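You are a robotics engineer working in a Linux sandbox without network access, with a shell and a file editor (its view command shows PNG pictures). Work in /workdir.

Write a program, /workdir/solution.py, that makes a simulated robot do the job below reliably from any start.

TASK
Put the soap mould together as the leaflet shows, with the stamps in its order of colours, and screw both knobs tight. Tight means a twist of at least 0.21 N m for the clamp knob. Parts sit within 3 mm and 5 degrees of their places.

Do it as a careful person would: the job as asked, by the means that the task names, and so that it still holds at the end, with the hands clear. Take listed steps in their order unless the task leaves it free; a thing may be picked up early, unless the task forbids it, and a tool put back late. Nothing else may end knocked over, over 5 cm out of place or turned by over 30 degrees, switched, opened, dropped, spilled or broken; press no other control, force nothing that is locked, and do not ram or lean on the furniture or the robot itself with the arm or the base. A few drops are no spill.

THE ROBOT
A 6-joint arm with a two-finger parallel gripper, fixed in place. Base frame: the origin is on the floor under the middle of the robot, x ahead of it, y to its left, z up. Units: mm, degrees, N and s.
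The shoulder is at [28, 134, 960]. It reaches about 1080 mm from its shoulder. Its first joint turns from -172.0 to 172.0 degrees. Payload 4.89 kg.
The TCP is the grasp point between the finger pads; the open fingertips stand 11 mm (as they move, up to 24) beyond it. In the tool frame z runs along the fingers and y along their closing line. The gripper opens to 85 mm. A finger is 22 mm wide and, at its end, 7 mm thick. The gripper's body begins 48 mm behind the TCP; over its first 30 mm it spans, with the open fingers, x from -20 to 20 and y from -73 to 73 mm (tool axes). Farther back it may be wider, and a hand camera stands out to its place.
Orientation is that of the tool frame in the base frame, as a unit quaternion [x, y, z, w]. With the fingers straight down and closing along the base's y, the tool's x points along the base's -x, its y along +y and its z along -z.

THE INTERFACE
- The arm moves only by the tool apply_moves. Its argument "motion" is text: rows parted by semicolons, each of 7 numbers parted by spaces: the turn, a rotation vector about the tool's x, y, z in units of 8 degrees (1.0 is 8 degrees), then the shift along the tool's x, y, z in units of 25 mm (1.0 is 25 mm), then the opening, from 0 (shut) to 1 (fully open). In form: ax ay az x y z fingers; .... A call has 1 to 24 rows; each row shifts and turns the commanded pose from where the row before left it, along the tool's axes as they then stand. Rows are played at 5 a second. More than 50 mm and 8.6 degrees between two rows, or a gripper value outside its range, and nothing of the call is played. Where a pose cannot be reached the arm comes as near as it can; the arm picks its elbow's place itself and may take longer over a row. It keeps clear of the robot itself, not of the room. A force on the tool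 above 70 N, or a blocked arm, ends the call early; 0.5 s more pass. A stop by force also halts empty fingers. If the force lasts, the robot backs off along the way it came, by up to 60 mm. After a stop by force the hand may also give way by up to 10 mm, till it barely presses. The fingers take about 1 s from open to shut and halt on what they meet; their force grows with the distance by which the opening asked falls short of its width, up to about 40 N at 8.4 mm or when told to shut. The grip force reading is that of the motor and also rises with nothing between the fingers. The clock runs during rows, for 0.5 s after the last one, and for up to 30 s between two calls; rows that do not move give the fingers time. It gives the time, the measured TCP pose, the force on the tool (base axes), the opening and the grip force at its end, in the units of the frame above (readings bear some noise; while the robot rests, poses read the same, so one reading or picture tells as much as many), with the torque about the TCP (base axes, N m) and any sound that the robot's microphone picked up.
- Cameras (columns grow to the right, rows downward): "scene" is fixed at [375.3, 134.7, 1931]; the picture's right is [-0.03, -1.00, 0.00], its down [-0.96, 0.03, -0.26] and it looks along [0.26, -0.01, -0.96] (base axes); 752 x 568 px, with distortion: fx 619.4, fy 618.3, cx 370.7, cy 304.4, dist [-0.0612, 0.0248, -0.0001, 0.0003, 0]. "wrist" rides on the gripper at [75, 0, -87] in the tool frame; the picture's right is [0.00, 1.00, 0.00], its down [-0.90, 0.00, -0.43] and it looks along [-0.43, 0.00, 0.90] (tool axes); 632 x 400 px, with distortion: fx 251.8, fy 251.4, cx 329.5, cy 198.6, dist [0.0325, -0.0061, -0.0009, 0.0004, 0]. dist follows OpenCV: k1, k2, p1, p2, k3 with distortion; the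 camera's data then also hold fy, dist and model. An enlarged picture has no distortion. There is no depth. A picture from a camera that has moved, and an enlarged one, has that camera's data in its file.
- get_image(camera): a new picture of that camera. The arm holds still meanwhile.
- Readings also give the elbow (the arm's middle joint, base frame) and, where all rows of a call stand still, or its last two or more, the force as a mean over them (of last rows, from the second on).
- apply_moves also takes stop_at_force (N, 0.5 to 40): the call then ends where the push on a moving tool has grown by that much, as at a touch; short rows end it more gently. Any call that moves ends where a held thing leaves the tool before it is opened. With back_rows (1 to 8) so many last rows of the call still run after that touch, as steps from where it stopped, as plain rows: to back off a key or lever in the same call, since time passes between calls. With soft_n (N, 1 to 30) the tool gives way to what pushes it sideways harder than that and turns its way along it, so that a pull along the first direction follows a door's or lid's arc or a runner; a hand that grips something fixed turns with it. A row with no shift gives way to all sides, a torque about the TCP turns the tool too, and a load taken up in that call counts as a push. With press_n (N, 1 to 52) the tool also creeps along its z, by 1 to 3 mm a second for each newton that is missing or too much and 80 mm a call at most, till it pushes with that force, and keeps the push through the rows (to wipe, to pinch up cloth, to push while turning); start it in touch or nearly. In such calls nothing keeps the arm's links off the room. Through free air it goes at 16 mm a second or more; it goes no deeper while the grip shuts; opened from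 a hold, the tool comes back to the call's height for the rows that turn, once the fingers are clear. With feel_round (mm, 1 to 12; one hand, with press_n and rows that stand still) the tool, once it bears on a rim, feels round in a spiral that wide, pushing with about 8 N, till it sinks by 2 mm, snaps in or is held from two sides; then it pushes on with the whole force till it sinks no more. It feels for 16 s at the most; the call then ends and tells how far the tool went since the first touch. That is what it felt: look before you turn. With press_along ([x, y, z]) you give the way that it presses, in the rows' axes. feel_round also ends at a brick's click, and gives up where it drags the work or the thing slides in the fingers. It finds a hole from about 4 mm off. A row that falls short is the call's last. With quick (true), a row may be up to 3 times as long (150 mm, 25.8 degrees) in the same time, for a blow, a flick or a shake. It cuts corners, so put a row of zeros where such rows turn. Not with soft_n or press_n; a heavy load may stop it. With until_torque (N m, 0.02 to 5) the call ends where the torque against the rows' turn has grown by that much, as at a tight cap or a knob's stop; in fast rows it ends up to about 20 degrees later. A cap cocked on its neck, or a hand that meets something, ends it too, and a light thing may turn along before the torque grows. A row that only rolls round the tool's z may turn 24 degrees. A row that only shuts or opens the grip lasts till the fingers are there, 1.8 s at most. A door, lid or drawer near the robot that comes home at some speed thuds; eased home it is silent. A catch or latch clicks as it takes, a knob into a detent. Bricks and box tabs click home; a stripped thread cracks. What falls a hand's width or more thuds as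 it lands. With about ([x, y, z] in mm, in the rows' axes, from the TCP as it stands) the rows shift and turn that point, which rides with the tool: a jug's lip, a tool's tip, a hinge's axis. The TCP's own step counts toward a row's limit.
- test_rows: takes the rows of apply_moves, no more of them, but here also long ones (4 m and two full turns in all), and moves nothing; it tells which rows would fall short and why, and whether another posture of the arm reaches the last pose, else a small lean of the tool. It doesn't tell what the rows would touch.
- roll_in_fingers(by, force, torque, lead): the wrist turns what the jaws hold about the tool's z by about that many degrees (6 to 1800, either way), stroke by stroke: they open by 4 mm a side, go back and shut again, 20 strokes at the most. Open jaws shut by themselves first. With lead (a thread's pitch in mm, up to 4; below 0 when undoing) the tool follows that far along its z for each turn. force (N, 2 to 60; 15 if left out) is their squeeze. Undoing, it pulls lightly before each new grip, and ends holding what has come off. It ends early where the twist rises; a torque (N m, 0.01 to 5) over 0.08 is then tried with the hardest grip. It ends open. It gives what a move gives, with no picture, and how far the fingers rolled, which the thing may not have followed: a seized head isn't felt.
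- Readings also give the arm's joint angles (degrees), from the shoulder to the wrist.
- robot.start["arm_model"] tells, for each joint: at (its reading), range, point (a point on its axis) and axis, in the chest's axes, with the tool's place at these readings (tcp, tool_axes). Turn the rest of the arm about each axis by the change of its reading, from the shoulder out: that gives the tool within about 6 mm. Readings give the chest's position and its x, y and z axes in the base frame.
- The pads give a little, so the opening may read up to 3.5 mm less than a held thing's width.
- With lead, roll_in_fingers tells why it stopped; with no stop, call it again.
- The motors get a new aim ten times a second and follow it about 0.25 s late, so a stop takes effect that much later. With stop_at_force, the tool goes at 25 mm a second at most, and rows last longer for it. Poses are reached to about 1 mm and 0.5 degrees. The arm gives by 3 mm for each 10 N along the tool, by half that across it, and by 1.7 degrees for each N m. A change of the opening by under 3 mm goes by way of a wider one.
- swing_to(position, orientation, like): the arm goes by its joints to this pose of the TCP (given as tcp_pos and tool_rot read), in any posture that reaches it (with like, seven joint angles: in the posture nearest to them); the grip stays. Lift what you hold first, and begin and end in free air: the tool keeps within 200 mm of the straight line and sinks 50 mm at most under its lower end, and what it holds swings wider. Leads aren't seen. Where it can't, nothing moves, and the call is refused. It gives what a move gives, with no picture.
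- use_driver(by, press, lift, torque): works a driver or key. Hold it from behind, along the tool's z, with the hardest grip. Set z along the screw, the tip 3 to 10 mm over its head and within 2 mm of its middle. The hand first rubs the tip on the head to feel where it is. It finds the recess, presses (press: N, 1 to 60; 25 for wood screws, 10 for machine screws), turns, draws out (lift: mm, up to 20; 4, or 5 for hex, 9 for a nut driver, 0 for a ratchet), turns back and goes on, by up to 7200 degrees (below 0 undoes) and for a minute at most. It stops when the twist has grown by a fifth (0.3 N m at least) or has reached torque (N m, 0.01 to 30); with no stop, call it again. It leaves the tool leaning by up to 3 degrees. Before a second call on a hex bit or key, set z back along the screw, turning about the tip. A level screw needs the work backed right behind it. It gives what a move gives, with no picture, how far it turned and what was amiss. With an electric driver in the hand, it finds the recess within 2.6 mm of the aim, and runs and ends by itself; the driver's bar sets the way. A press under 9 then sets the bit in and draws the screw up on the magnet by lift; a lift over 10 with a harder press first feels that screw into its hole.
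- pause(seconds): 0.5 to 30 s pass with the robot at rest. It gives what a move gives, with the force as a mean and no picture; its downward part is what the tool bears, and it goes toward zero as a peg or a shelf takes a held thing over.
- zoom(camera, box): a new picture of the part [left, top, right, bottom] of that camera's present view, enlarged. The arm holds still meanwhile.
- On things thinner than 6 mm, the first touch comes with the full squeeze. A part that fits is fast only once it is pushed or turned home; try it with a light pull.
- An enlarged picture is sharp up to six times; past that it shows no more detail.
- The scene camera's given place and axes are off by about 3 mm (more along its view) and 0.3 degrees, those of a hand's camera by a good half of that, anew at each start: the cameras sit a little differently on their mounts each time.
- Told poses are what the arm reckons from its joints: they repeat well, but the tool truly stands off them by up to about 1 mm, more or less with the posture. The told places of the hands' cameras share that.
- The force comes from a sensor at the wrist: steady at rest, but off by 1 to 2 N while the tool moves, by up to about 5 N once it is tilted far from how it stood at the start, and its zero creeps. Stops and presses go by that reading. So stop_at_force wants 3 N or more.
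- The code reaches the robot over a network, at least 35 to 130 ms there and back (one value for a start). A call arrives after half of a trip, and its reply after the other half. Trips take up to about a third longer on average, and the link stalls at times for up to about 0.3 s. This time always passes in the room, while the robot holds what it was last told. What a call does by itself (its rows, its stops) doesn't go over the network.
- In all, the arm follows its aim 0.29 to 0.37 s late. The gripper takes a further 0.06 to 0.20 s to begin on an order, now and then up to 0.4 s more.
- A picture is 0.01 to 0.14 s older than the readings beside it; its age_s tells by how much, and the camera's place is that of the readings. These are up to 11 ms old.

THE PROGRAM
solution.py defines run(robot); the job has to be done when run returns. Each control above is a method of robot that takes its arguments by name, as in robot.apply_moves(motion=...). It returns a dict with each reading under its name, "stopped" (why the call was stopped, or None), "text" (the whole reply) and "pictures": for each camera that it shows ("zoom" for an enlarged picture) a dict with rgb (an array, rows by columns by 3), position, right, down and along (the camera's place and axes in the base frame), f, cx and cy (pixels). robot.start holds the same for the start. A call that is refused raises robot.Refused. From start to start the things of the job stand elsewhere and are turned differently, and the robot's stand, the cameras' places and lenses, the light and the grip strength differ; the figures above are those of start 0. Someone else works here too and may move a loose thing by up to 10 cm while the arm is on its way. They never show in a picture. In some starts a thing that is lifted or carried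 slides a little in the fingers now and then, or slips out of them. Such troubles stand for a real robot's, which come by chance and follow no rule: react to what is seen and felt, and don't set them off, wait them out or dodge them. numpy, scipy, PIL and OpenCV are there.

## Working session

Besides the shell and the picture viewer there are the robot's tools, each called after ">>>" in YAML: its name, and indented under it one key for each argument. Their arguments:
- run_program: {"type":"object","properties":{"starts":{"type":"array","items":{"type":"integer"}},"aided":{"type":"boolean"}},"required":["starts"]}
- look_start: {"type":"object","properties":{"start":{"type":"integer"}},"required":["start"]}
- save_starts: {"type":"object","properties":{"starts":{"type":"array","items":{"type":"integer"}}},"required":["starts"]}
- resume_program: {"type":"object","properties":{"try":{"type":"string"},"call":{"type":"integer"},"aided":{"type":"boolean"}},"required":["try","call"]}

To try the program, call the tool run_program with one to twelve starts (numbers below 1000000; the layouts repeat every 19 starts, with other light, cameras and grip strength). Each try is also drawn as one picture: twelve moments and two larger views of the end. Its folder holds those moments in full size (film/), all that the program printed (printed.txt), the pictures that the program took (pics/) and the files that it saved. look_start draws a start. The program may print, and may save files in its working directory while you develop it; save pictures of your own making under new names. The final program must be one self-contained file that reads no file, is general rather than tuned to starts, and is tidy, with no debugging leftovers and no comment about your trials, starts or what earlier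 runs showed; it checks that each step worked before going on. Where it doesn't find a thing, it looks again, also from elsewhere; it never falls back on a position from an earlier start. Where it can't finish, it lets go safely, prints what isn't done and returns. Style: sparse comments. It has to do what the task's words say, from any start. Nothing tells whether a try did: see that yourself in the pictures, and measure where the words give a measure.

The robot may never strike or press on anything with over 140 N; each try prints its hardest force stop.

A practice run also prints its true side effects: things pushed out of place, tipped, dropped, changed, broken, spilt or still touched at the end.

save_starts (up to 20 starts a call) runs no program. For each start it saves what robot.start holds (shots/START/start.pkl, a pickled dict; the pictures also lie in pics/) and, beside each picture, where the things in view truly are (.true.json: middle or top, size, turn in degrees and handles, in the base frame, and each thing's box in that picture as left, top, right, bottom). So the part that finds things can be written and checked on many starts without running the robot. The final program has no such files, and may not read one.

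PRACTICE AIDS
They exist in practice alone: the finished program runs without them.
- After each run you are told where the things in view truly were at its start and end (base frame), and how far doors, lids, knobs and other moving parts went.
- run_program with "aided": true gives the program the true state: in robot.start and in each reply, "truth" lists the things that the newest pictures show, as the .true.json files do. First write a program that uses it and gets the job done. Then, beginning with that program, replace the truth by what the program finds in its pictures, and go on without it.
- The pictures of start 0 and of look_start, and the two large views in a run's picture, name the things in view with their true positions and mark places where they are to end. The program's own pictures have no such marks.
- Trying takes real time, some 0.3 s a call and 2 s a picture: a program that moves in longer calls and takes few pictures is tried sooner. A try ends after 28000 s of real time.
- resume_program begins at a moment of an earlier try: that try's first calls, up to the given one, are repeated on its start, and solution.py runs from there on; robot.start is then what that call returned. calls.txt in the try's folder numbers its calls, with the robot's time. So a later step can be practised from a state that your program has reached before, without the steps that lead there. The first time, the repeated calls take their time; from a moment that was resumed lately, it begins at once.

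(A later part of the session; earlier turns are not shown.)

```bash
cd /workdir; sed -n 1,290p src/h_job.py
```

```text
# ---------------------------------------------------------------- looking

STATIONS = ((-170, 0), (-170, 380), (40, 380), (40, 0), (40, -380), (-170, -380))
BASE_VIEWS = (((-110, 0, 290), 180, 0), ((-40, 110, 250), 115, 0), ((-60, 0, 230), 180, 12),  # place, heading, pitch
              ((-40, -110, 250), 255, 0), ((-190, 0, 260), 180, -12))


class Scout:
    """Takes the camera round the bench and keeps the bench's list of parts true."""

    def __init__(self, arm, eye, bench):
        self.arm, self.eye, self.bench = arm, eye, bench
        self.white = self.order = None

    def aim_camera(self, place, heading, pitch):
        """Takes the camera to a place in the mould's frame, or as near to it as there is room."""
        bench = self.bench
        obstacles = Obstacles(bench.solids())
        place, home = carry(bench.frame, place), np.array([520, bench.frame[1, 3], place[2] + bench.frame[2, 3]])
        for share in np.linspace(0, 1, 31):
            T = downward((0, 0, 0), heading + bearing(bench.frame[:3, 0]), pitch - 45 * share * (pitch > 0))
            T = shift(*(place + share * (home - place) - carry(T, CAMERA[:3, 3]))) @ T
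            if bench.room(T, obstacles, self.arm.opening) > 22:
                return bench.go(T)
        raise Trouble("there is no clear place to look from")

    def panoramas(self, spots, height):
        stations = []
        for x, y in spots:
            self.aim_camera((x, y, height), 180, 10)
            stations.append(self.eye.panorama())
        return stations

    def find_mould(self):
        for place in ((580, 220, 1200), (680, 220, 1150), (500, 50, 1150), (500, 400, 1150)):
            self.bench.go(downward(place, 180, 5))
            T = find_base(self.eye.panorama())
            if T is not None:
                return self.bench.set_mould(T)
        raise Trouble("the base is not to be seen")

    def calibrate(self, views):
        """Views of the base from several sides give both its pose and the camera's seat on the hand."""
        slack = (5, 5, 3, 0.3, 0.3, 2)
        T, _ = fit(BASE, self.bench.mould, views[:2], (), slack, 5, (3, 2, 1))
        T, backing = fit(BASE, T, views, (), slack, 0, (4, 3, 2, 1.2, 0.7, 0.5, 0.5), self.eye)
        if backing < 0.6:
            raise Trouble("the base does not look as it should")
        self.bench.set_mould(T)

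    def read_leaflet(self):
        frame = self.bench.frame
        for place in ((-90, 0, 400), (-130, -80, 380), (-130, 80, 380), (-40, 0, 430)):
            self.aim_camera(place, 180, -28)
            room = [(x, y, z) for x, z in ((120, TABLE), (370, 240)) for y in (-300, 300)]
            T = find_leaflet(self.eye.shoot(carry(frame, room), 1)[0], frame)
            if T is not None:
                self.bench.set_leaflet(T)
                plan = read_plan(self.eye.shoot(carry(T, [(x, y, 0) for x in (0, 210) for y in (-50, -150)]), 1)[0], T)
                if plan:
                    self.white, self.order = plan
                    return
        raise Trouble("the leaflet cannot be read")

    def first_look(self):
        self.find_mould()
        views = []
        for place, heading, pitch in BASE_VIEWS:
            self.aim_camera(place, heading, pitch)
            views += self.eye.shoot(carry(self.bench.mould, BASE.edges[:, :3]), 2.2)
        self.calibrate(views)
        self.read_leaflet()
        stations = self.panoramas(STATIONS, 450)
        self.calibrate(views + sum(stations, []))
        take_stock(stations, self.bench, (-290, 330), (-665, 665), self.white, (MAT, TABLE))
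        self.search()

    def check_mould(self):
        """The mat can be pushed along the table, and what stands on it goes with it."""
        bench, views = self.bench, []
        for place, heading, pitch in BASE_VIEWS[:2]:
            self.aim_camera(place, heading, pitch)
            views += self.eye.shoot(carry(bench.mould, BASE.edges[:, :3]), 2.2)
        solids = [part.solid for part in bench.parts]
        fits = [fit(BASE, bench.mould, views, solids, (5, 5, 0.2, 0.05, 0.05, 2), search, (4, 3, 2, 1.2, 0.7, 0.5))
                for search in (0, 10, 30)]
        T, backing = max(fits, key=lambda found: found[1])
        if backing > 0.6 and BASE.stray(T, bench.mould) > 1.2:
            for part in bench.parts:
                if floor_at(bench.local(part.T[:3, 3])) > TABLE:
                    part.T = T @ inv(bench.mould) @ part.T
            bench.set_mould(T)

    def search(self, around=None):
        """Looks for missing parts, first round a point if one is given, then all over the table."""
        bench, heights = self.bench, (MAT, TABLE, 0, 12, WALL_TOP)
        if around is not None and any(map(bench.missing, KIT)):
            x, y, _ = bench.local(around)
            stations = self.panoramas(((x - 60, y - 100), (x - 150, y), (x - 60, y + 100)), 340)
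            take_stock(stations, bench, (max(x - 260, -330), x + 260), (y - 270, y + 270), self.white, heights)
        if any(map(bench.missing, KIT)):
            stations = self.panoramas(np.add(STATIONS, np.random.uniform(-50, 50, 2)), 430)
            take_stock(stations, bench, (-330, 400), (-665, 665), self.white, heights)

    def sighting(self, part, views=None):
        """The part in the given views, or from where the hand is."""
        if views is None:
            views = self.eye.shoot(part.solid.skin(25), 2)
        return Sighting(part.shape, views, self.bench.solids(part), self.white)

    def inspect(self, part):
        """Measures a part from close by. If it is no longer there, it is searched for."""
        bench, shape, views = self.bench, part.shape, []
        lower = 25 if upward(part.T) == 0 or shape.disc and upward(part.T) == 1 else 0
        aside = np.random.uniform(-25, 25) * any(old.shape is shape for old in bench.gone)
        for lean, around in ((30 + lower, 35 + aside), (14 + lower, aside - 60)):
            spots = list(itertools.islice(bench.vantages(part.T[:3, 3], 190 + shape.size[0] / 4, lean, around), 8))
            if spots:
                bench.go(next(filter(bench.route, spots), spots[0]))
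                views += self.sighting(part).views
        T, sureness = self.sighting(part, views).recognise(part.T, 4) if views else (None, 0)
        if sureness < 0.66:
            bench.forget(part)
            raise Trouble("a %s is not where it was" % shape.name)
        part.T = T

    def measure_hold(self):
        """Sees how the held part sits in the fingers. False if that is not to be made out."""
        bench, part = self.bench, self.bench.held
        part.T = self.arm.T @ bench.hold
        skin = part.solid.skin(25)
        sighting = self.sighting(part, self.eye.shoot(np.vstack([skin, skin - 6 * Z]), 2))
        if not sighting.views:
            return False
        hold, sureness = sighting.held(bench.hold)
        if sureness > 0.6:
            bench.hold = hold
        return sureness > 0.6


# ---------------------------------------------------------------- handling

# Steps of a board's leading corner at the slot's mouth: shares of the start's offsets along and across, more
# millimetres along and across, height, and shares of the roll and pitch.
TIP_IN = ((1, 1, 0, 0, 6, 1, 1), (1, 1, 0, 0, 1, 1, 1), (1, 1, 0, 0, -2, 1, 1), (1, 1, 0, 0, -2.5, 1, 1),
          (0, 1, 0, 0, -2.5, 1, 1), (0, 1, 1, 0, -2.5, 1, 1), (0, 1, 1, 0, -2.5, 1, 0.5), (0, 1, 1, 0, -2.5, 1, 0),
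          (0, 1, 1, 0, -3, 1, 0), (0, 0, 1, 0, -3.5, 1, 0), (0, 0, 1, 1.2, -3.5, 1, 0), (0, 0, 1, 1.2, -3.5, 1, 0),
          (0, 0, 1, 1.2, -3.5, 0.66, 0), (0, 0, 1, 1.2, -3.5, 0.33, 0), (0, 0, 1, 1.2, -3.5, 0, 0),
          (0, 0, 1, 1, -4, -0.1, 0), (0, 0, 0, 0, -5, 0, 0), (0, 0, 0, 0, -7, 0, 0), (0, 0, 0, 0, -7, 0, 0))
DROP_HEIGHT, GROOVE_NUDGE, DRAG_PRESS = 11.0, 1.5, 6.0
THREAD_PITCH, THREAD_START, TIGHT = 1.25, 9.0, 0.35


class Hand:
    """Picks parts up, puts them down and fits them."""

    def __init__(self, robot, arm, bench, scout):
        self.robot, self.arm, self.bench, self.scout = robot, arm, bench, scout
        self.grip = None

    def holding(self):
        return self.grip.width - min(4.5, 0.6 * self.grip.width) < self.arm.width < self.grip.width + 2.5

    def check_hold(self):
        if not self.holding():
            raise Trouble("the %s has left the fingers" % self.bench.held.shape.name)

    def reach_in(self, tool, shallow=False):
        """Takes the open fingers straight ahead to this pose, but not into anything."""
        arm = self.arm
        arm.settle(tool @ shift(z=4 - APPROACH), 0.5)
        before = arm.still()
        arm.move(tool @ shift(z=2.5 * shallow), stride=4 if shallow else 45, stop_at_force=8, rest=2)
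        push = (before - arm.force) @ tool[:3, 2]
        if gap(arm.T, tool)[2] > 2.5:
            raise Trouble("the fingers met something on their way in")
        if push > 2:
            arm.aim = arm.T
            arm.move(arm.T @ shift(z=-0.2 * push - 0.6))

    def shut(self, part, grip, tool):
        arm = self.arm
        arm.set_fingers(grip.width - 14 if grip.shallow else 0)  # the tips come forward as the fingers shut
        arm.still()
        self.grip = grip
        if not self.holding():
            raise Trouble("the fingers did not close on the %s" % part.shape.name)
        offset = gap(tool, arm.T)
        self.bench.held, self.bench.hold = part, shift(-offset[0], 0, -offset[2]) @ grip.hold

    def pick(self, part, move):
        arm, bench, grip = self.arm, self.bench, move.grip
        opening, way = way_in(part.shape, move.start, grip)
        if abs(arm.width - opening) > 1.5:
            arm.set_fingers(opening)
        bench.go(way[0] @ shift(z=-APPROACH))
        slack = np.r_[0.3 + 1.2 * (np.abs(part.T[2, :3]) < 0.7), 0.3, 0.3, 0.5]
        T, sureness = self.scout.sighting(part).fit(part.T, slack, by_colour=not part.shape.disc)
        if sureness < 0.6 or apart(T, part.T)[0] > 3:
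            raise Trouble("a %s is not where it was" % part.shape.name)
        way, part.T = [T @ inv(part.T) @ tool for tool in way], T
        self.reach_in(way[0], grip.shallow)
        if len(way) > 1:
            arm.play(way[1:-1])
            arm.opening = grip.width + 2
            arm.move(way[-1], rest=1)
        self.shut(part, grip, way[-1])
        inside = (np.abs(bench.local(T[:3, 3])[:2]) < BASE.size[:2] / 2).all()
        lift = np.clip(25 + bench.mould[2, 3] + WALL_TOP * inside - T[2, 3], 25, 50)
        if not arm.move(raised(arm.aim, 12), raised(arm.aim, lift), stride=12, rest=1):
            raise Trouble("the %s did not come up" % part.shape.name)
        self.check_hold()
        self.scout.measure_hold()

    def drag(self, part, tool, way):
        """Draws a part along with the shut fingertips pressed on it."""
        arm = self.arm
        arm.set_fingers(0)
        self.bench.go(raised(tool, APPROACH))
        arm.move(raised(tool, -3), stride=6, stop_at_force=4, rest=1)
        arm.move(shift(*way) @ arm.aim, stride=3, press_n=DRAG_PRESS)
        arm.aim, part.T = arm.T, shift(*way) @ part.T
        arm.move(raised(arm.T, APPROACH + 10), stride=14)

    def true_up(self, side, inward):
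        """Grips a fitted side where it belongs, which sets it upright, and presses it to one wall of its groove."""
        bench, planner = self.bench, Planner(self.bench, side, None)
        grips = [Grip(grip.hold, grip.width, 22, grip.cost) for grip in grips_of(SIDE) if grip.hold[2, 2] < -0.999]
        grip = min(grips, key=lambda grip: grip.cost + planner.best_start(side.T, grip)[0])
        cost, start = planner.best_start(side.T, grip)
        if cost < np.inf:
            tool = start @ inv(grip.hold)
            self.arm.set_fingers(grip.width + grip.play)
            bench.go(tool @ shift(z=-APPROACH))
            self.reach_in(tool)
            self.shut(side, grip, tool)
            self.arm.move(shift(*GROOVE_NUDGE * (1 if inward else -1) * start[:3, 1]) @ tool)
            self.push_home(tool)
            self.let_go()

    def present(self, T, height):
        """Takes the held part to some height over T. True if it is seen how it then sits in the fingers."""
        self.bench.go(raised(T, height) @ inv(self.bench.hold))
        self.check_hold()
        return self.scout.measure_hold()

    def skirt(self, seat):
        """Carries the held part round the front of the mould, rather than over its open cells."""
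        bench = self.bench
        start, goal = (bench.local(T[:3, 3])[1] for T in (bench.held.T, seat))
        if start * goal < 0:
            for y in np.sign([start, goal]) * 200:
                corner = pose(seat[:3, :3], carry(bench.frame, (-140, y, STUD_TOP + 10))) @ inv(bench.hold)
                if bench.route(corner):
                    bench.go(corner, rest=0)

    def let_go(self):
        arm, bench = self.arm, self.bench
        arm.aim = arm.T
        bench.held.T = arm.T @ bench.hold
        bench.held = None
        arm.set_fingers(self.grip.width + min(self.grip.play, 10))
        arm.move(arm.aim @ shift(z=-APPROACH - 10), stride=14, rest=1)

    def set_down(self, T):
        arm, bench = self.arm, self.bench
        if bench.held.shape.thin and upward(T) != 1:
            for _ in range(3):
                self.present(T, 25 + RACK_HEIGHT)
                tool = T @ inv(bench.hold)
                arm.settle(raised(tool, 12 + RACK_HEIGHT))
                self.push_home(tool, (1.8, 2.8))
                if arm.T[2, 3] - tool[2, 3] < RACK_HEIGHT - 3:
                    break
            arm.move(raised(arm.T, -10), stride=2.5, stop_at_force=12, rest=1)
        else:
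            self.present(T, 25)
            tool = T @ inv(bench.hold)
            arm.settle(raised(tool, 12), 1)
            arm.move(raised(tool, -2), stride=2.5, stop_at_force=5, rest=2)
            self.check_hold()
        self.let_go()

    def push_home(self, tool, wiggles=()):
        """Lowers the held part, with wiggles of these radii where it catches. True if it gets down to this height."""
        arm = self.arm
        for radius in (*wiggles, None):
            arm.move(pose(tool[:3, :3], (*arm.aim[:2, 3], tool[2, 3] - 2.5)), stride=4, stop_at_force=10, rest=2)
            self.check_hold()
            height = arm.T[2, 3] - tool[2, 3]
```

```bash
cd /workdir; sed -n 291,540p src/h_job.py
```

```text
            if height < 1.8 or not radius:
                return height < 1.8
            middle = raised(tool, height - 2.5)
            circles = zip(np.linspace(0.8, radius, 18), np.arange(18) * np.pi / 3)
            arm.play([shift(r * np.cos(a), r * np.sin(a)) @ middle for r, a in circles] + [middle])

    def check_slide(self, hold, limit):
        """The held part should still sit as it did."""
        bench = self.bench
        seen, bench.hold = bench.hold, hold
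        if bench.held.shape.stray(hold, seen) > limit:
            raise Trouble("the %s has slid in the fingers" % bench.held.shape.name)

    def tip_in(self, place, seat):
        """Feeds the held board into its slots corner first. False if it is left riding on their rims."""
        arm, hold = self.arm, self.bench.hold
        along, across = place.tipping[2:]
        arm.travel(tipped(place, seat, -along, -across, 12, 1, 1) @ inv(hold), rest=2)
        before = arm.force
        arm.play([tipped(place, seat, x - a * along, y - b * across, z, roll, pitch) @ inv(hold)
                  for a, b, x, y, z, roll, pitch in TIP_IN])
        self.check_hold()
        if place.shape is SIDE:
            return arm.move(shift(*-GROOVE_NUDGE * seat[:3, 1]) @ arm.aim)
        self.scout.measure_hold()
        self.check_slide(hold, 3.5)
        return (arm.force - before)[2] < 10

    def drop_in(self, seat):
        """Lets a board fall the last bit, as pushing it from the fingers could lever a side; then presses on it."""
        arm, part = self.arm, self.bench.held
        self.let_go()
        opening, top = arm.opening, seat[2, 3] + part.shape.size[2] / 2 + tip_length(0)
        tool = pose((swing(arm.T[:3, 2], -Z) @ arm.T)[:3, :3], (*(seat @ inv(self.bench.hold))[:2, 3], top))
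        arm.set_fingers(0)
        arm.move(raised(tool, DROP_HEIGHT + 2))
        arm.move(raised(tool, -2), stride=4, stop_at_force=8, rest=2)
        part.T = raised(seat, arm.T[2, 3] - top)
        arm.aim = arm.T
        arm.move(raised(tool, 26))
        arm.set_fingers(opening)

    def insert(self, place, seat):
        arm, bench, shape = self.arm, self.bench, place.shape
        if shape is KNOB:
            self.skirt(seat)
        for attempt in range(3 if shape.disc else 2):
            aim, hold = shift(*np.random.uniform(-0.7, 0.7, 2) * (attempt > 0)) @ seat, bench.hold
            if not self.present(aim, place.mouth + (14 if shape.disc else 24)):
                raise Trouble("the %s does not sit in the fingers as it should" % shape.name)
            if shape.thin:  # seen edge-on, it shows that it has slid but hardly how
                self.check_slide(hold, 2.2)
            tool = aim @ inv(bench.hold)
            if bench.room(tool, Obstacles(bench.solids()), self.grip.width + 4) < -2:
                raise Trouble("the %s has slid too far in the fingers" % shape.name)
            if shape is KNOB:
                level = swing(tool[:3, 2], -Z) @ tool
                tool = shift(*(aim[:3, 3] + THREAD_START * Z - (level @ bench.hold)[:3, 3])) @ level
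            if not place.tipping:
                arm.settle(raised(tool, place.mouth + 4 - THREAD_START * (shape is KNOB)))
            wiggles = (1.0,) if shape in BOARDS else (1.8,) if shape is BAR else (1.8, 2.8)
            falls = shape in (END, LONG, SHORT)
            if (not place.tipping or self.tip_in(place, aim)) and self.push_home(raised(tool, DROP_HEIGHT * falls), wiggles):
                return self.screw(seat) if shape is KNOB else self.drop_in(seat) if falls else self.let_go()
            arm.aim = arm.T
            arm.move(raised(arm.T, 4), raised(arm.T, place.mouth + 14 - arm.T[2, 3] + tool[2, 3]), stride=10)
        raise Jam("the %s does not go in" % shape.name)

    def screw(self, seat):
        """Turns the held knob down its stud until the twist says that it is tight."""
        arm, bench = self.arm, self.bench
        knob, stopped = bench.held, None
        for _ in range(6):
            stopped = arm.read(self.robot.roll_in_fingers(by=900, force=25, torque=TIGHT, lead=THREAD_PITCH))["stopped"]
            if stopped:
                break
        knob.tight = "twist" in (stopped or "")
        self.let_go()
        knob.T = pose(seat[:3, :3], (*seat[:2, 3], knob.T[2, 3]))

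    def recover(self):
        """Leaves the hand empty and clear after some trouble."""
        arm, bench = self.arm, self.bench
        arm.aim = arm.T
        arm.still()
        if bench.held and not self.holding():
            bench.held.T = arm.T @ bench.hold
            bench.forget(bench.held)
            bench.held = None
        if bench.held:
            rise = bench.mould[2, 3] + STUD_TOP + 10 - carry(arm.T @ bench.hold, bench.held.shape.solid.skin(400))[:, 2].min()
            arm.move(raised(arm.T, np.clip(rise, 0, 70)), stride=12, stop_at_force=25)
            self.set_down(Planner(bench, bench.held, None).parking(Grip(bench.hold, self.grip.width, 7, shallow=True)))
        else:
            if self.grip and arm.opening < self.grip.width:
                arm.set_fingers(arm.width + 12)
            if bench.room(arm.T, Obstacles(bench.solids()), arm.width) < 25:
                arm.move(arm.T @ shift(z=-APPROACH), stride=14, stop_at_force=15)


# ---------------------------------------------------------------- the job

ROUNDS = 18  # tries for each place


class Job:
    def __init__(self, robot):
        self.arm = Arm(robot)
        self.bench = Bench(self.arm)
        self.scout = Scout(self.arm, Eye(robot, self.arm), self.bench)
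        self.hand = Hand(robot, self.arm, self.bench, self.scout)
        self.left, self.last = None, None

    def seated(self, part, place):
        seat = self.bench.mould @ place.T
        if part.shape.disc:
            off, tilt = np.linalg.norm(part.T[:3, 3] - seat[:3, 3]), angle(part.T[:3, 2], seat[:3, 2])
        else:
            off, tilt = min((apart(part.T @ twin, seat) for twin in part.shape.twins), key=lambda pair: pair[1])
        return off < 2.4 and tilt < 4 and (part.tight or part.shape is not KNOB)

    def choose(self, place):
        bench = self.bench
        if any(part.shape is place.shape for part in bench.gone) and bench.missing(place.shape):
            self.scout.search([part for part in bench.gone if part.shape is place.shape][-1].T[:3, 3])
        elif bench.missing(place.shape):
            self.scout.search()
        loose = [part for part in bench.parts if part.shape is place.shape and not part.fitted]
        if not loose:
            bench.gone = [part for part in bench.gone if part.shape is not place.shape]
            raise Trouble("no %s is to be seen" % place.shape.name)

        def rank(part):
            distance = np.linalg.norm(bench.local(part.T[:3, 3]) - place.T[:3, 3])
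            return distance > 20, part.failures, part is not self.last, upward(part.T) != 2, distance

        return min(loose, key=rank)

    def make_room(self, planner):
        """Puts aside the loose part that lies nearest to the planner's part or to where that has to go."""
        bench, part = self.bench, planner.part
        poses = [part.T, bench.mould @ planner.place.T]
        if part.shape in BOARDS and upward(part.T) == 1:
            poses.append(planner.overhanging(OVERHANG_SPOTS[0]))
        points = np.vstack([carry(T, part.shape.solid.skin(10)) for T in poses])
        others = [other for other in bench.parts if other is not part and not other.fitted]
        for other in sorted(others, key=lambda other: other.solid.distance(points).min()):
            if other.solid.distance(points).min() < ELBOW_ROOM:
                self.scout.inspect(other)
                move = Planner(bench, other, None, points).next_move()
                if move:
                    self.hand.pick(other, move)
                    return self.hand.set_down(move.end)

    def advance(self, place):
        """One grip toward filling the place. True once a part is seen to sit there."""
        scout, hand = self.scout, self.hand
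        part = self.last = self.choose(place)
        part.failures += 1
        self.arm.opening = place.shape.size[1] + 14
        scout.inspect(part)
        if not self.seated(part, place):
            planner = Planner(self.bench, part, place)
            move = planner.next_move()
            drag = (not move or len(part.missed) > 1) and planner.drag()
            if drag:
                part.missed.clear()
                hand.drag(part, *drag)
                return False
            if not move:
                part.missed.clear()
                if part.failures > 1:
                    self.make_room(planner)
                raise Trouble("there is no room to grip a %s" % place.shape.name)
            part.missed.append(move.start @ inv(move.grip.hold))
            hand.pick(part, move)
            part.missed.clear()
            if not move.final:
                hand.set_down(move.end)
                part.failures -= 1
                return False
            hand.insert(place, move.end)
            part.T, sureness = scout.sighting(part).fit(part.T, (1.2, 1.2, 1.2, 1.5, 1.5, 1.5))
            if sureness < 0.7 or not self.seated(part, place):
                return False
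        part.T, part.fitted = self.bench.mould @ place.T, True
        return True

    def square_sides(self, inward):
        """A side that leans a little in its groove keeps the other parts out."""
        for part in self.bench.parts:
            if part.shape is SIDE and part.fitted:
                seat = part.T
                self.hand.true_up(part, inward)
                part.T = seat

    def fill(self, place):
        troubles, mended, squared = 0, 0, place.shape is not BAR or self.bench.fitted(BAR)
        for _ in range(ROUNDS):
            try:
                if mended < troubles:
                    self.hand.recover()
                    if troubles % 3 == 0 or not squared:
                        self.scout.check_mould()
                mended = troubles
                if not squared:
                    squared = True
                    self.square_sides(place.shape is BAR)
                if self.advance(place):
                    return
            except Trouble as trouble:
                print("%s; trying again" % trouble)
                troubles += 1
                squared &= not isinstance(trouble, Jam)
        raise Trouble("the %s could not be fitted" % place.shape.name)

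    def assemble(self):
        self.scout.first_look()
        self.left = places(self.scout.order)
        while self.left:
            self.fill(self.left[0])
            self.left.pop(0)

    def stand_clear(self):
        if self.bench.held:
            self.hand.recover()
        self.arm.opening = FULL_OPEN if self.bench.room(self.arm.T, Obstacles(self.bench.solids()), FULL_OPEN) > 5 else self.arm.opening
        self.bench.go(downward((450, 230, 1090), 180))


def run(robot):
    job = Job(robot)
    for stage in (job.assemble, job.stand_clear):
        try:
            stage()
        except (Trouble, robot.Refused) as trouble:
            print("Stopped: %s." % trouble)
    if job.left == []:
        print("The mould is together and both knobs are tight.")
    else:
        print("Not done: %s." % ("all parts" if job.left is None else ", ".join(place.shape.name for place in job.left)))
```

```bash
cd /workdir; cat dev/log.py; echo ------; cat dev/drop.py; echo ------; cat dev/fast.py; echo -----; cat dev/ed.py; awk 'length>120 {print FILENAME":"FNR": "length}' src/*.py; python -m pyflakes dev/lib.py 2>&1 | head
```

```text
import warnings; warnings.simplefilter("ignore")
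import pickle, os, time as _t, traceback
np.set_printoptions(precision=1, suppress=True, linewidth=200)
_S = {'n': 0, 'calls': 0}
def _log(*a):
    with open('log.txt', 'a') as f: print('%4d %6.1f' % (_S['calls'], _S['job'].arm.reply['clock']), *a, file=f)
def _p6(T):
    L = inv(_S['job'].bench.frame) @ T
    return np.r_[L[:3, 3], Rotation.from_matrix(L[:3, :3]).as_euler('xyz', degrees=True)]
def _keep(tag, sg, T0, T):
    _S['n'] += 1; eye = _S['job'].scout.eye
    d = dict(tag=tag, shape=sg.shape.name, T0=T0, T=T, white=sg.white, error=eye.error, bias=eye.bias, solids=[(s.T, s.half, s.disc) for s in sg.solids],
             views=[dict(rgb=cv2.imencode('.jpg', v.rgb, [1, 97, cv2.IMWRITE_JPEG_SAMPLING_FACTOR, cv2.IMWRITE_JPEG_SAMPLING_FACTOR_444])[1], told=v.told, f=v.f, centre=v.centre, opening=v.opening) for v in sg.views])
    with open('sights.pkl', 'ab') as f: pickle.dump(d, f)
    return _S['n'] - 1
def _wrap(cls, name, after):
    old = getattr(cls, name)
    def new(self, *a, **k):
        r = old(self, *a, **k); after(self, r, *a, **k); return r
    setattr(cls, name, new)
import sys as _sys
def _fit_after(sg, r, T, *a, **k):
    who = _sys._getframe(2).f_code.co_name
    if who in ('pick', 'measure_hold', 'advance', 'check_place'): _log('  %s#%d' % (who, _keep(who, sg, T, r[0])), gap(T, r[0]), '%.2f' % r[1])
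def _rec_after(sg, r, T, *a):
    who = _sys._getframe(2).f_code.co_name
    if who == 'inspect': _log('  inspect#%d' % _keep(who, sg, T, r[0]), sg.shape.name, _p6(r[0]), gap(T, r[0])[:3], '%.2f' % r[1])
    elif _S['job'].left: _log('  stock#%d' % _keep(who, sg, T, r[0]), sg.shape.name, _p6(r[0]), '%.2f' % r[1])
_wrap(Sighting, 'fit', _fit_after); _wrap(Sighting, 'recognise', _rec_after)
def _held_after(sg, r, hold):
    tool = sg.views[0].tool; D = r[0] @ inv(hold); d = np.r_[r[0][:3, 3] - hold[:3, 3], gap(np.eye(4), D)[3:]]
    _log('  hold#%d' % _keep('hold', sg, tool @ hold, tool @ r[0]), d, '%.2f' % r[1], 'w', _S['job'].arm.width, 'SLID' * bool(np.abs(d).max() > 1.8))
_wrap(Sighting, 'held', _held_after)
def _move_after(pl, m):
    if m is None: return _log('  plan none')
    _log('  plan', 'final' if m.final else 'stage', 'c%.1f' % m.cost, 'play', m.grip.play, 'tool', _p6(m.start @ inv(m.grip.hold)), '->', _p6(m.end @ inv(m.grip.hold)))
_wrap(Planner, 'next_move', _move_after)
_wrap(Hand, 'tip_in', lambda h, r, *a: _log('  tip', r, 'F', h.arm.force, 'M', np.round(h.arm.reply['moment'], 2).tolist()))
_wrap(Hand, 'push_home', lambda h, r, tool, *a: _log('  push', r, (h.arm.T - tool)[:3, 3], 'F', h.arm.force, 'w', h.arm.width))
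_wrap(Hand, 'drop_in', lambda h, r, seat: _log('  drop', np.array([p.T[2, 3] - seat[2, 3] for p in h.bench.parts if apart(p.T, seat)[0] < 15 and max(apart(p.T, seat)[1:]) < 1])))
def _cal_after(s, r, v): _log('cal', s.bench.mould[:3, 3], np.round(gap(s.bench.frame, s.bench.mould)[3:], 2).tolist(), round(bearing(s.bench.mould[:3, 0]), 2), np.round(gap(np.eye(4), s.eye.error), 2).tolist())
_wrap(Scout, 'calibrate', _cal_after)
_wrap(Scout, 'check_mould', lambda s, r: _log('mould', s.bench.mould[:3, 3], round(bearing(s.bench.mould[:3, 0]), 2)))
def _state():
    job = _S['job']; b = job.bench; e = job.scout.eye
    d = dict(mould=b.mould, leaflet=(b.leaflet.T, b.leaflet.half), parts=[(p.shape.name, p.T, p.fitted, p.tight) for p in b.parts], eye=(e.lens, e.size, e.error, e.bias, e.biases),
             white=job.scout.white, order=job.scout.order, done=20 - len(job.left), opening=job.arm.opening, aim=job.arm.aim, origin=job.arm.origin)
    pickle.dump(d, open('state%02d.pkl' % d['done'], 'wb'))
_fill = Job.fill
def _fill2(job, place):
    _state(); _log('PLACE', 20 - len(job.left), place.shape.name); _fill(job, place)
Job.fill = _fill2
_init = Trouble.__init__
def _tr(self, *a): _init(self, *a); _log('TROUBLE', *a)
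Trouble.__init__ = _tr
class _Robot:
    def __init__(s, r): s.r = r; s.start = r.start; s.Refused = r.Refused
    def __getattr__(s, name):
        def call(**k):
            r = getattr(s.r, name)(**k); _S['calls'] += 1
            odd = {q: v for q, v in r.items() if v and ('sound' in q or 'hear' in q or q == 'stopped' or 'reach' in q)}
            f = np.linalg.norm(r.get('contact_force', [0]))
            if odd or f > 15: _log('    ', name, odd, 'F', r.get('contact_force'), 'w', r.get('gripper_width'), r.get('gripper_force'), 'z', r.get('tcp_pos', [0, 0, 0])[2], *([r['text'].replace('\n', ' ')[-150:]] if name == 'roll_in_fingers' and odd else []))
            return r
        return call
_jinit = Job.__init__
def _ji(job, robot):
    if RESUME:
        d = pickle.load(open(RESUME, 'rb')); robot.start = dict(robot.start); robot.start['pictures'] = {'wrist': d['eye'][0]}
        robot.start['arm_model'] = {'point': [d['origin'] - robot.start['chest position']]}
    _jinit(job, robot); _S['job'] = job
    if RESUME:
        SH = {s.name: s for s in KIT}; b = job.bench; e = job.scout.eye
        b.leaflet = Solid(*d['leaflet']); b.set_mould(d['mould']); e.lens, e.size, e.error, e.bias, e.biases = d['eye']
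        for n, T, fitted, tight in d['parts']: p = Part(SH[n], T); p.fitted, p.tight = fitted, tight; b.parts.append(p)
        job.scout.white, job.scout.order, job.arm.opening, job.arm.aim = d['white'], d['order'], d['opening'], d['aim']
        Scout.first_look = lambda s: None
        globals()['places'] = lambda order, old=places: [old(order)[i] for i in (ONLY or range(d['done'], 20))]
    elif ONLY: globals()['places'] = lambda order, old=places: [old(order)[i] for i in ONLY]
Job.__init__ = _ji
_wrap(Hand, 'shut', lambda h, r, part, grip, tool: _log('  shut', part.shape.name, gap(tool, h.arm.T), 'F', h.arm.force, 'M', np.round(h.arm.reply['moment'], 2).tolist()) if part.fitted or tool[2, 2] > -0.9 else None)
RESUME = ONLY = None
_run = run
def run(robot):
    try: _run(_Robot(robot))
    except Exception: traceback.print_exc(limit=-4); _log(traceback.format_exc())
------
DROPS = {}
_insert = Hand.insert
_rng = np.random.default_rng()
def _drop_insert(hand, place, seat):
    job = _S['job']; name = place.shape.name.split()[-1] if place.shape.disc else place.shape.name
    if not DROPS.get(name): return _insert(hand, place, seat)
    mode = DROPS[name].pop(0)
    if mode is None: return _insert(hand, place, seat)
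    arm, bench = hand.arm, hand.bench
    goal = raised(seat, place.mouth + 24) @ inv(bench.hold)
    way, last = [], arm.aim
    for T in bench.route(goal): way += arm.between(last, T, 20); last = T
    n = int(len(way) * mode)
    if n: arm.play(way[:n])
    _log('DROP', name, mode, _p6(arm.T @ bench.hold))
    arm.opening = min(85, hand.grip.width + 25)
    arm.play(way[n:n + 4] + way[n:n + 4][-1:] * 3 or [arm.aim] * 4); arm.set_fingers(0)
    raise Trouble('dropped on purpose')
Hand.insert = _drop_insert
------
def _screw(self, seat):
    knob = self.bench.held
    self.arm.read(self.robot.roll_in_fingers(by=90, force=25, torque=TIGHT, lead=THREAD_PITCH))
    self.let_go(); knob.T = pose(seat[:3, :3], (*seat[:2, 3], knob.T[2, 3])); knob.tight = True
Hand.screw = _screw
_seated = Job.seated
Job.seated = lambda job, part, place: part.tight and np.hypot(*(part.T - job.bench.mould @ place.T)[:2, 3]) < 2.4 if part.shape is KNOB else _seated(job, part, place)
-----
def sub(f,a,b,n=1):
    f='/workdir/'+(f if '.' in f else 'src/'+f+'.py'); s=open(f).read(); assert s.count(a)>=1,(f,a); open(f,'w').write(s.replace(a,b) if n==0 else s.replace(a,b,n))
def cut(f,a,b,new):
    "replace from the start of a up to (not including) b"
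    f='/workdir/'+(f if '.' in f else 'src/'+f+'.py'); s=open(f).read(); i=s.index(a); j=s.index(b,i+1) if b else len(s); open(f,'w').write(s[:i]+new+s[j:])
src/c_arm.py:75: 122
src/f_find.py:114: 122
src/f_find.py:140: 129
src/f_find.py:287: 124
src/f_find.py:310: 123
src/g_plan.py:139: 121
src/g_plan.py:140: 123
src/g_plan.py:164: 126
src/g_plan.py:237: 121
src/g_plan.py:250: 123
src/g_plan.py:251: 121
src/h_job.py:353: 125
src/h_job.py:381: 126
src/h_job.py:517: 136
src/h_job.py:531: 121
python3.13: No module named pyflakes
```

```bash
cd /workdir; for s in 190 191 193 195 197 198 199 200 201 205 207 214; do echo "== $s"; cat runs/034_start$s/printed.txt | cut -c1-110 | head -12; done
```

```text
== 190
the move ended early: stopped in row 16: the held thing left the tool; the commanded pose is now the measured 
a yellow stamp is not where it was; trying again
a yellow stamp is not where it was; trying again
the fingers met something on their way in; trying again
the move ended early: stopped in row 7: the held thing left the tool; the commanded pose is now the measured o
The mould is together and both knobs are tight.
== 191
a yellow stamp is not where it was; trying again
a yellow stamp is not where it was; trying again
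The mould is together and both knobs are tight.
== 193
a yellow stamp is not where it was; trying again
a yellow stamp is not where it was; trying again
The mould is together and both knobs are tight.
== 195
a yellow stamp is not where it was; trying again
a yellow stamp is not where it was; trying again
The mould is together and both knobs are tight.
== 197
The mould is together and both knobs are tight.
== 198
the long divider has slid in the fingers; trying again
the short divider has slid in the fingers; trying again
The mould is together and both knobs are tight.
== 199
a green stamp is not where it was; trying again
a green stamp is not where it was; trying again
The mould is together and both knobs are tight.
== 200
The mould is together and both knobs are tight.
== 201
the move ended early: stopped in row 7: the held thing left the tool; the commanded pose is now the measured o
the move ended early: stopped in row 10: the held thing left the tool; the commanded pose is now the measured 
The mould is together and both knobs are tight.
== 205
a blue stamp is not where it was; trying again
a blue stamp is not where it was; trying again
the blue stamp does not go in; trying again
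the mould end has slid in the fingers; trying again
The mould is together and both knobs are tight.
== 207
The mould is together and both knobs are tight.
== 214
the move ended early: stopped in row 22: the held thing left the tool; the commanded pose is now the measured 
the pink stamp has left the fingers; trying again
The mould is together and both knobs are tight.
```

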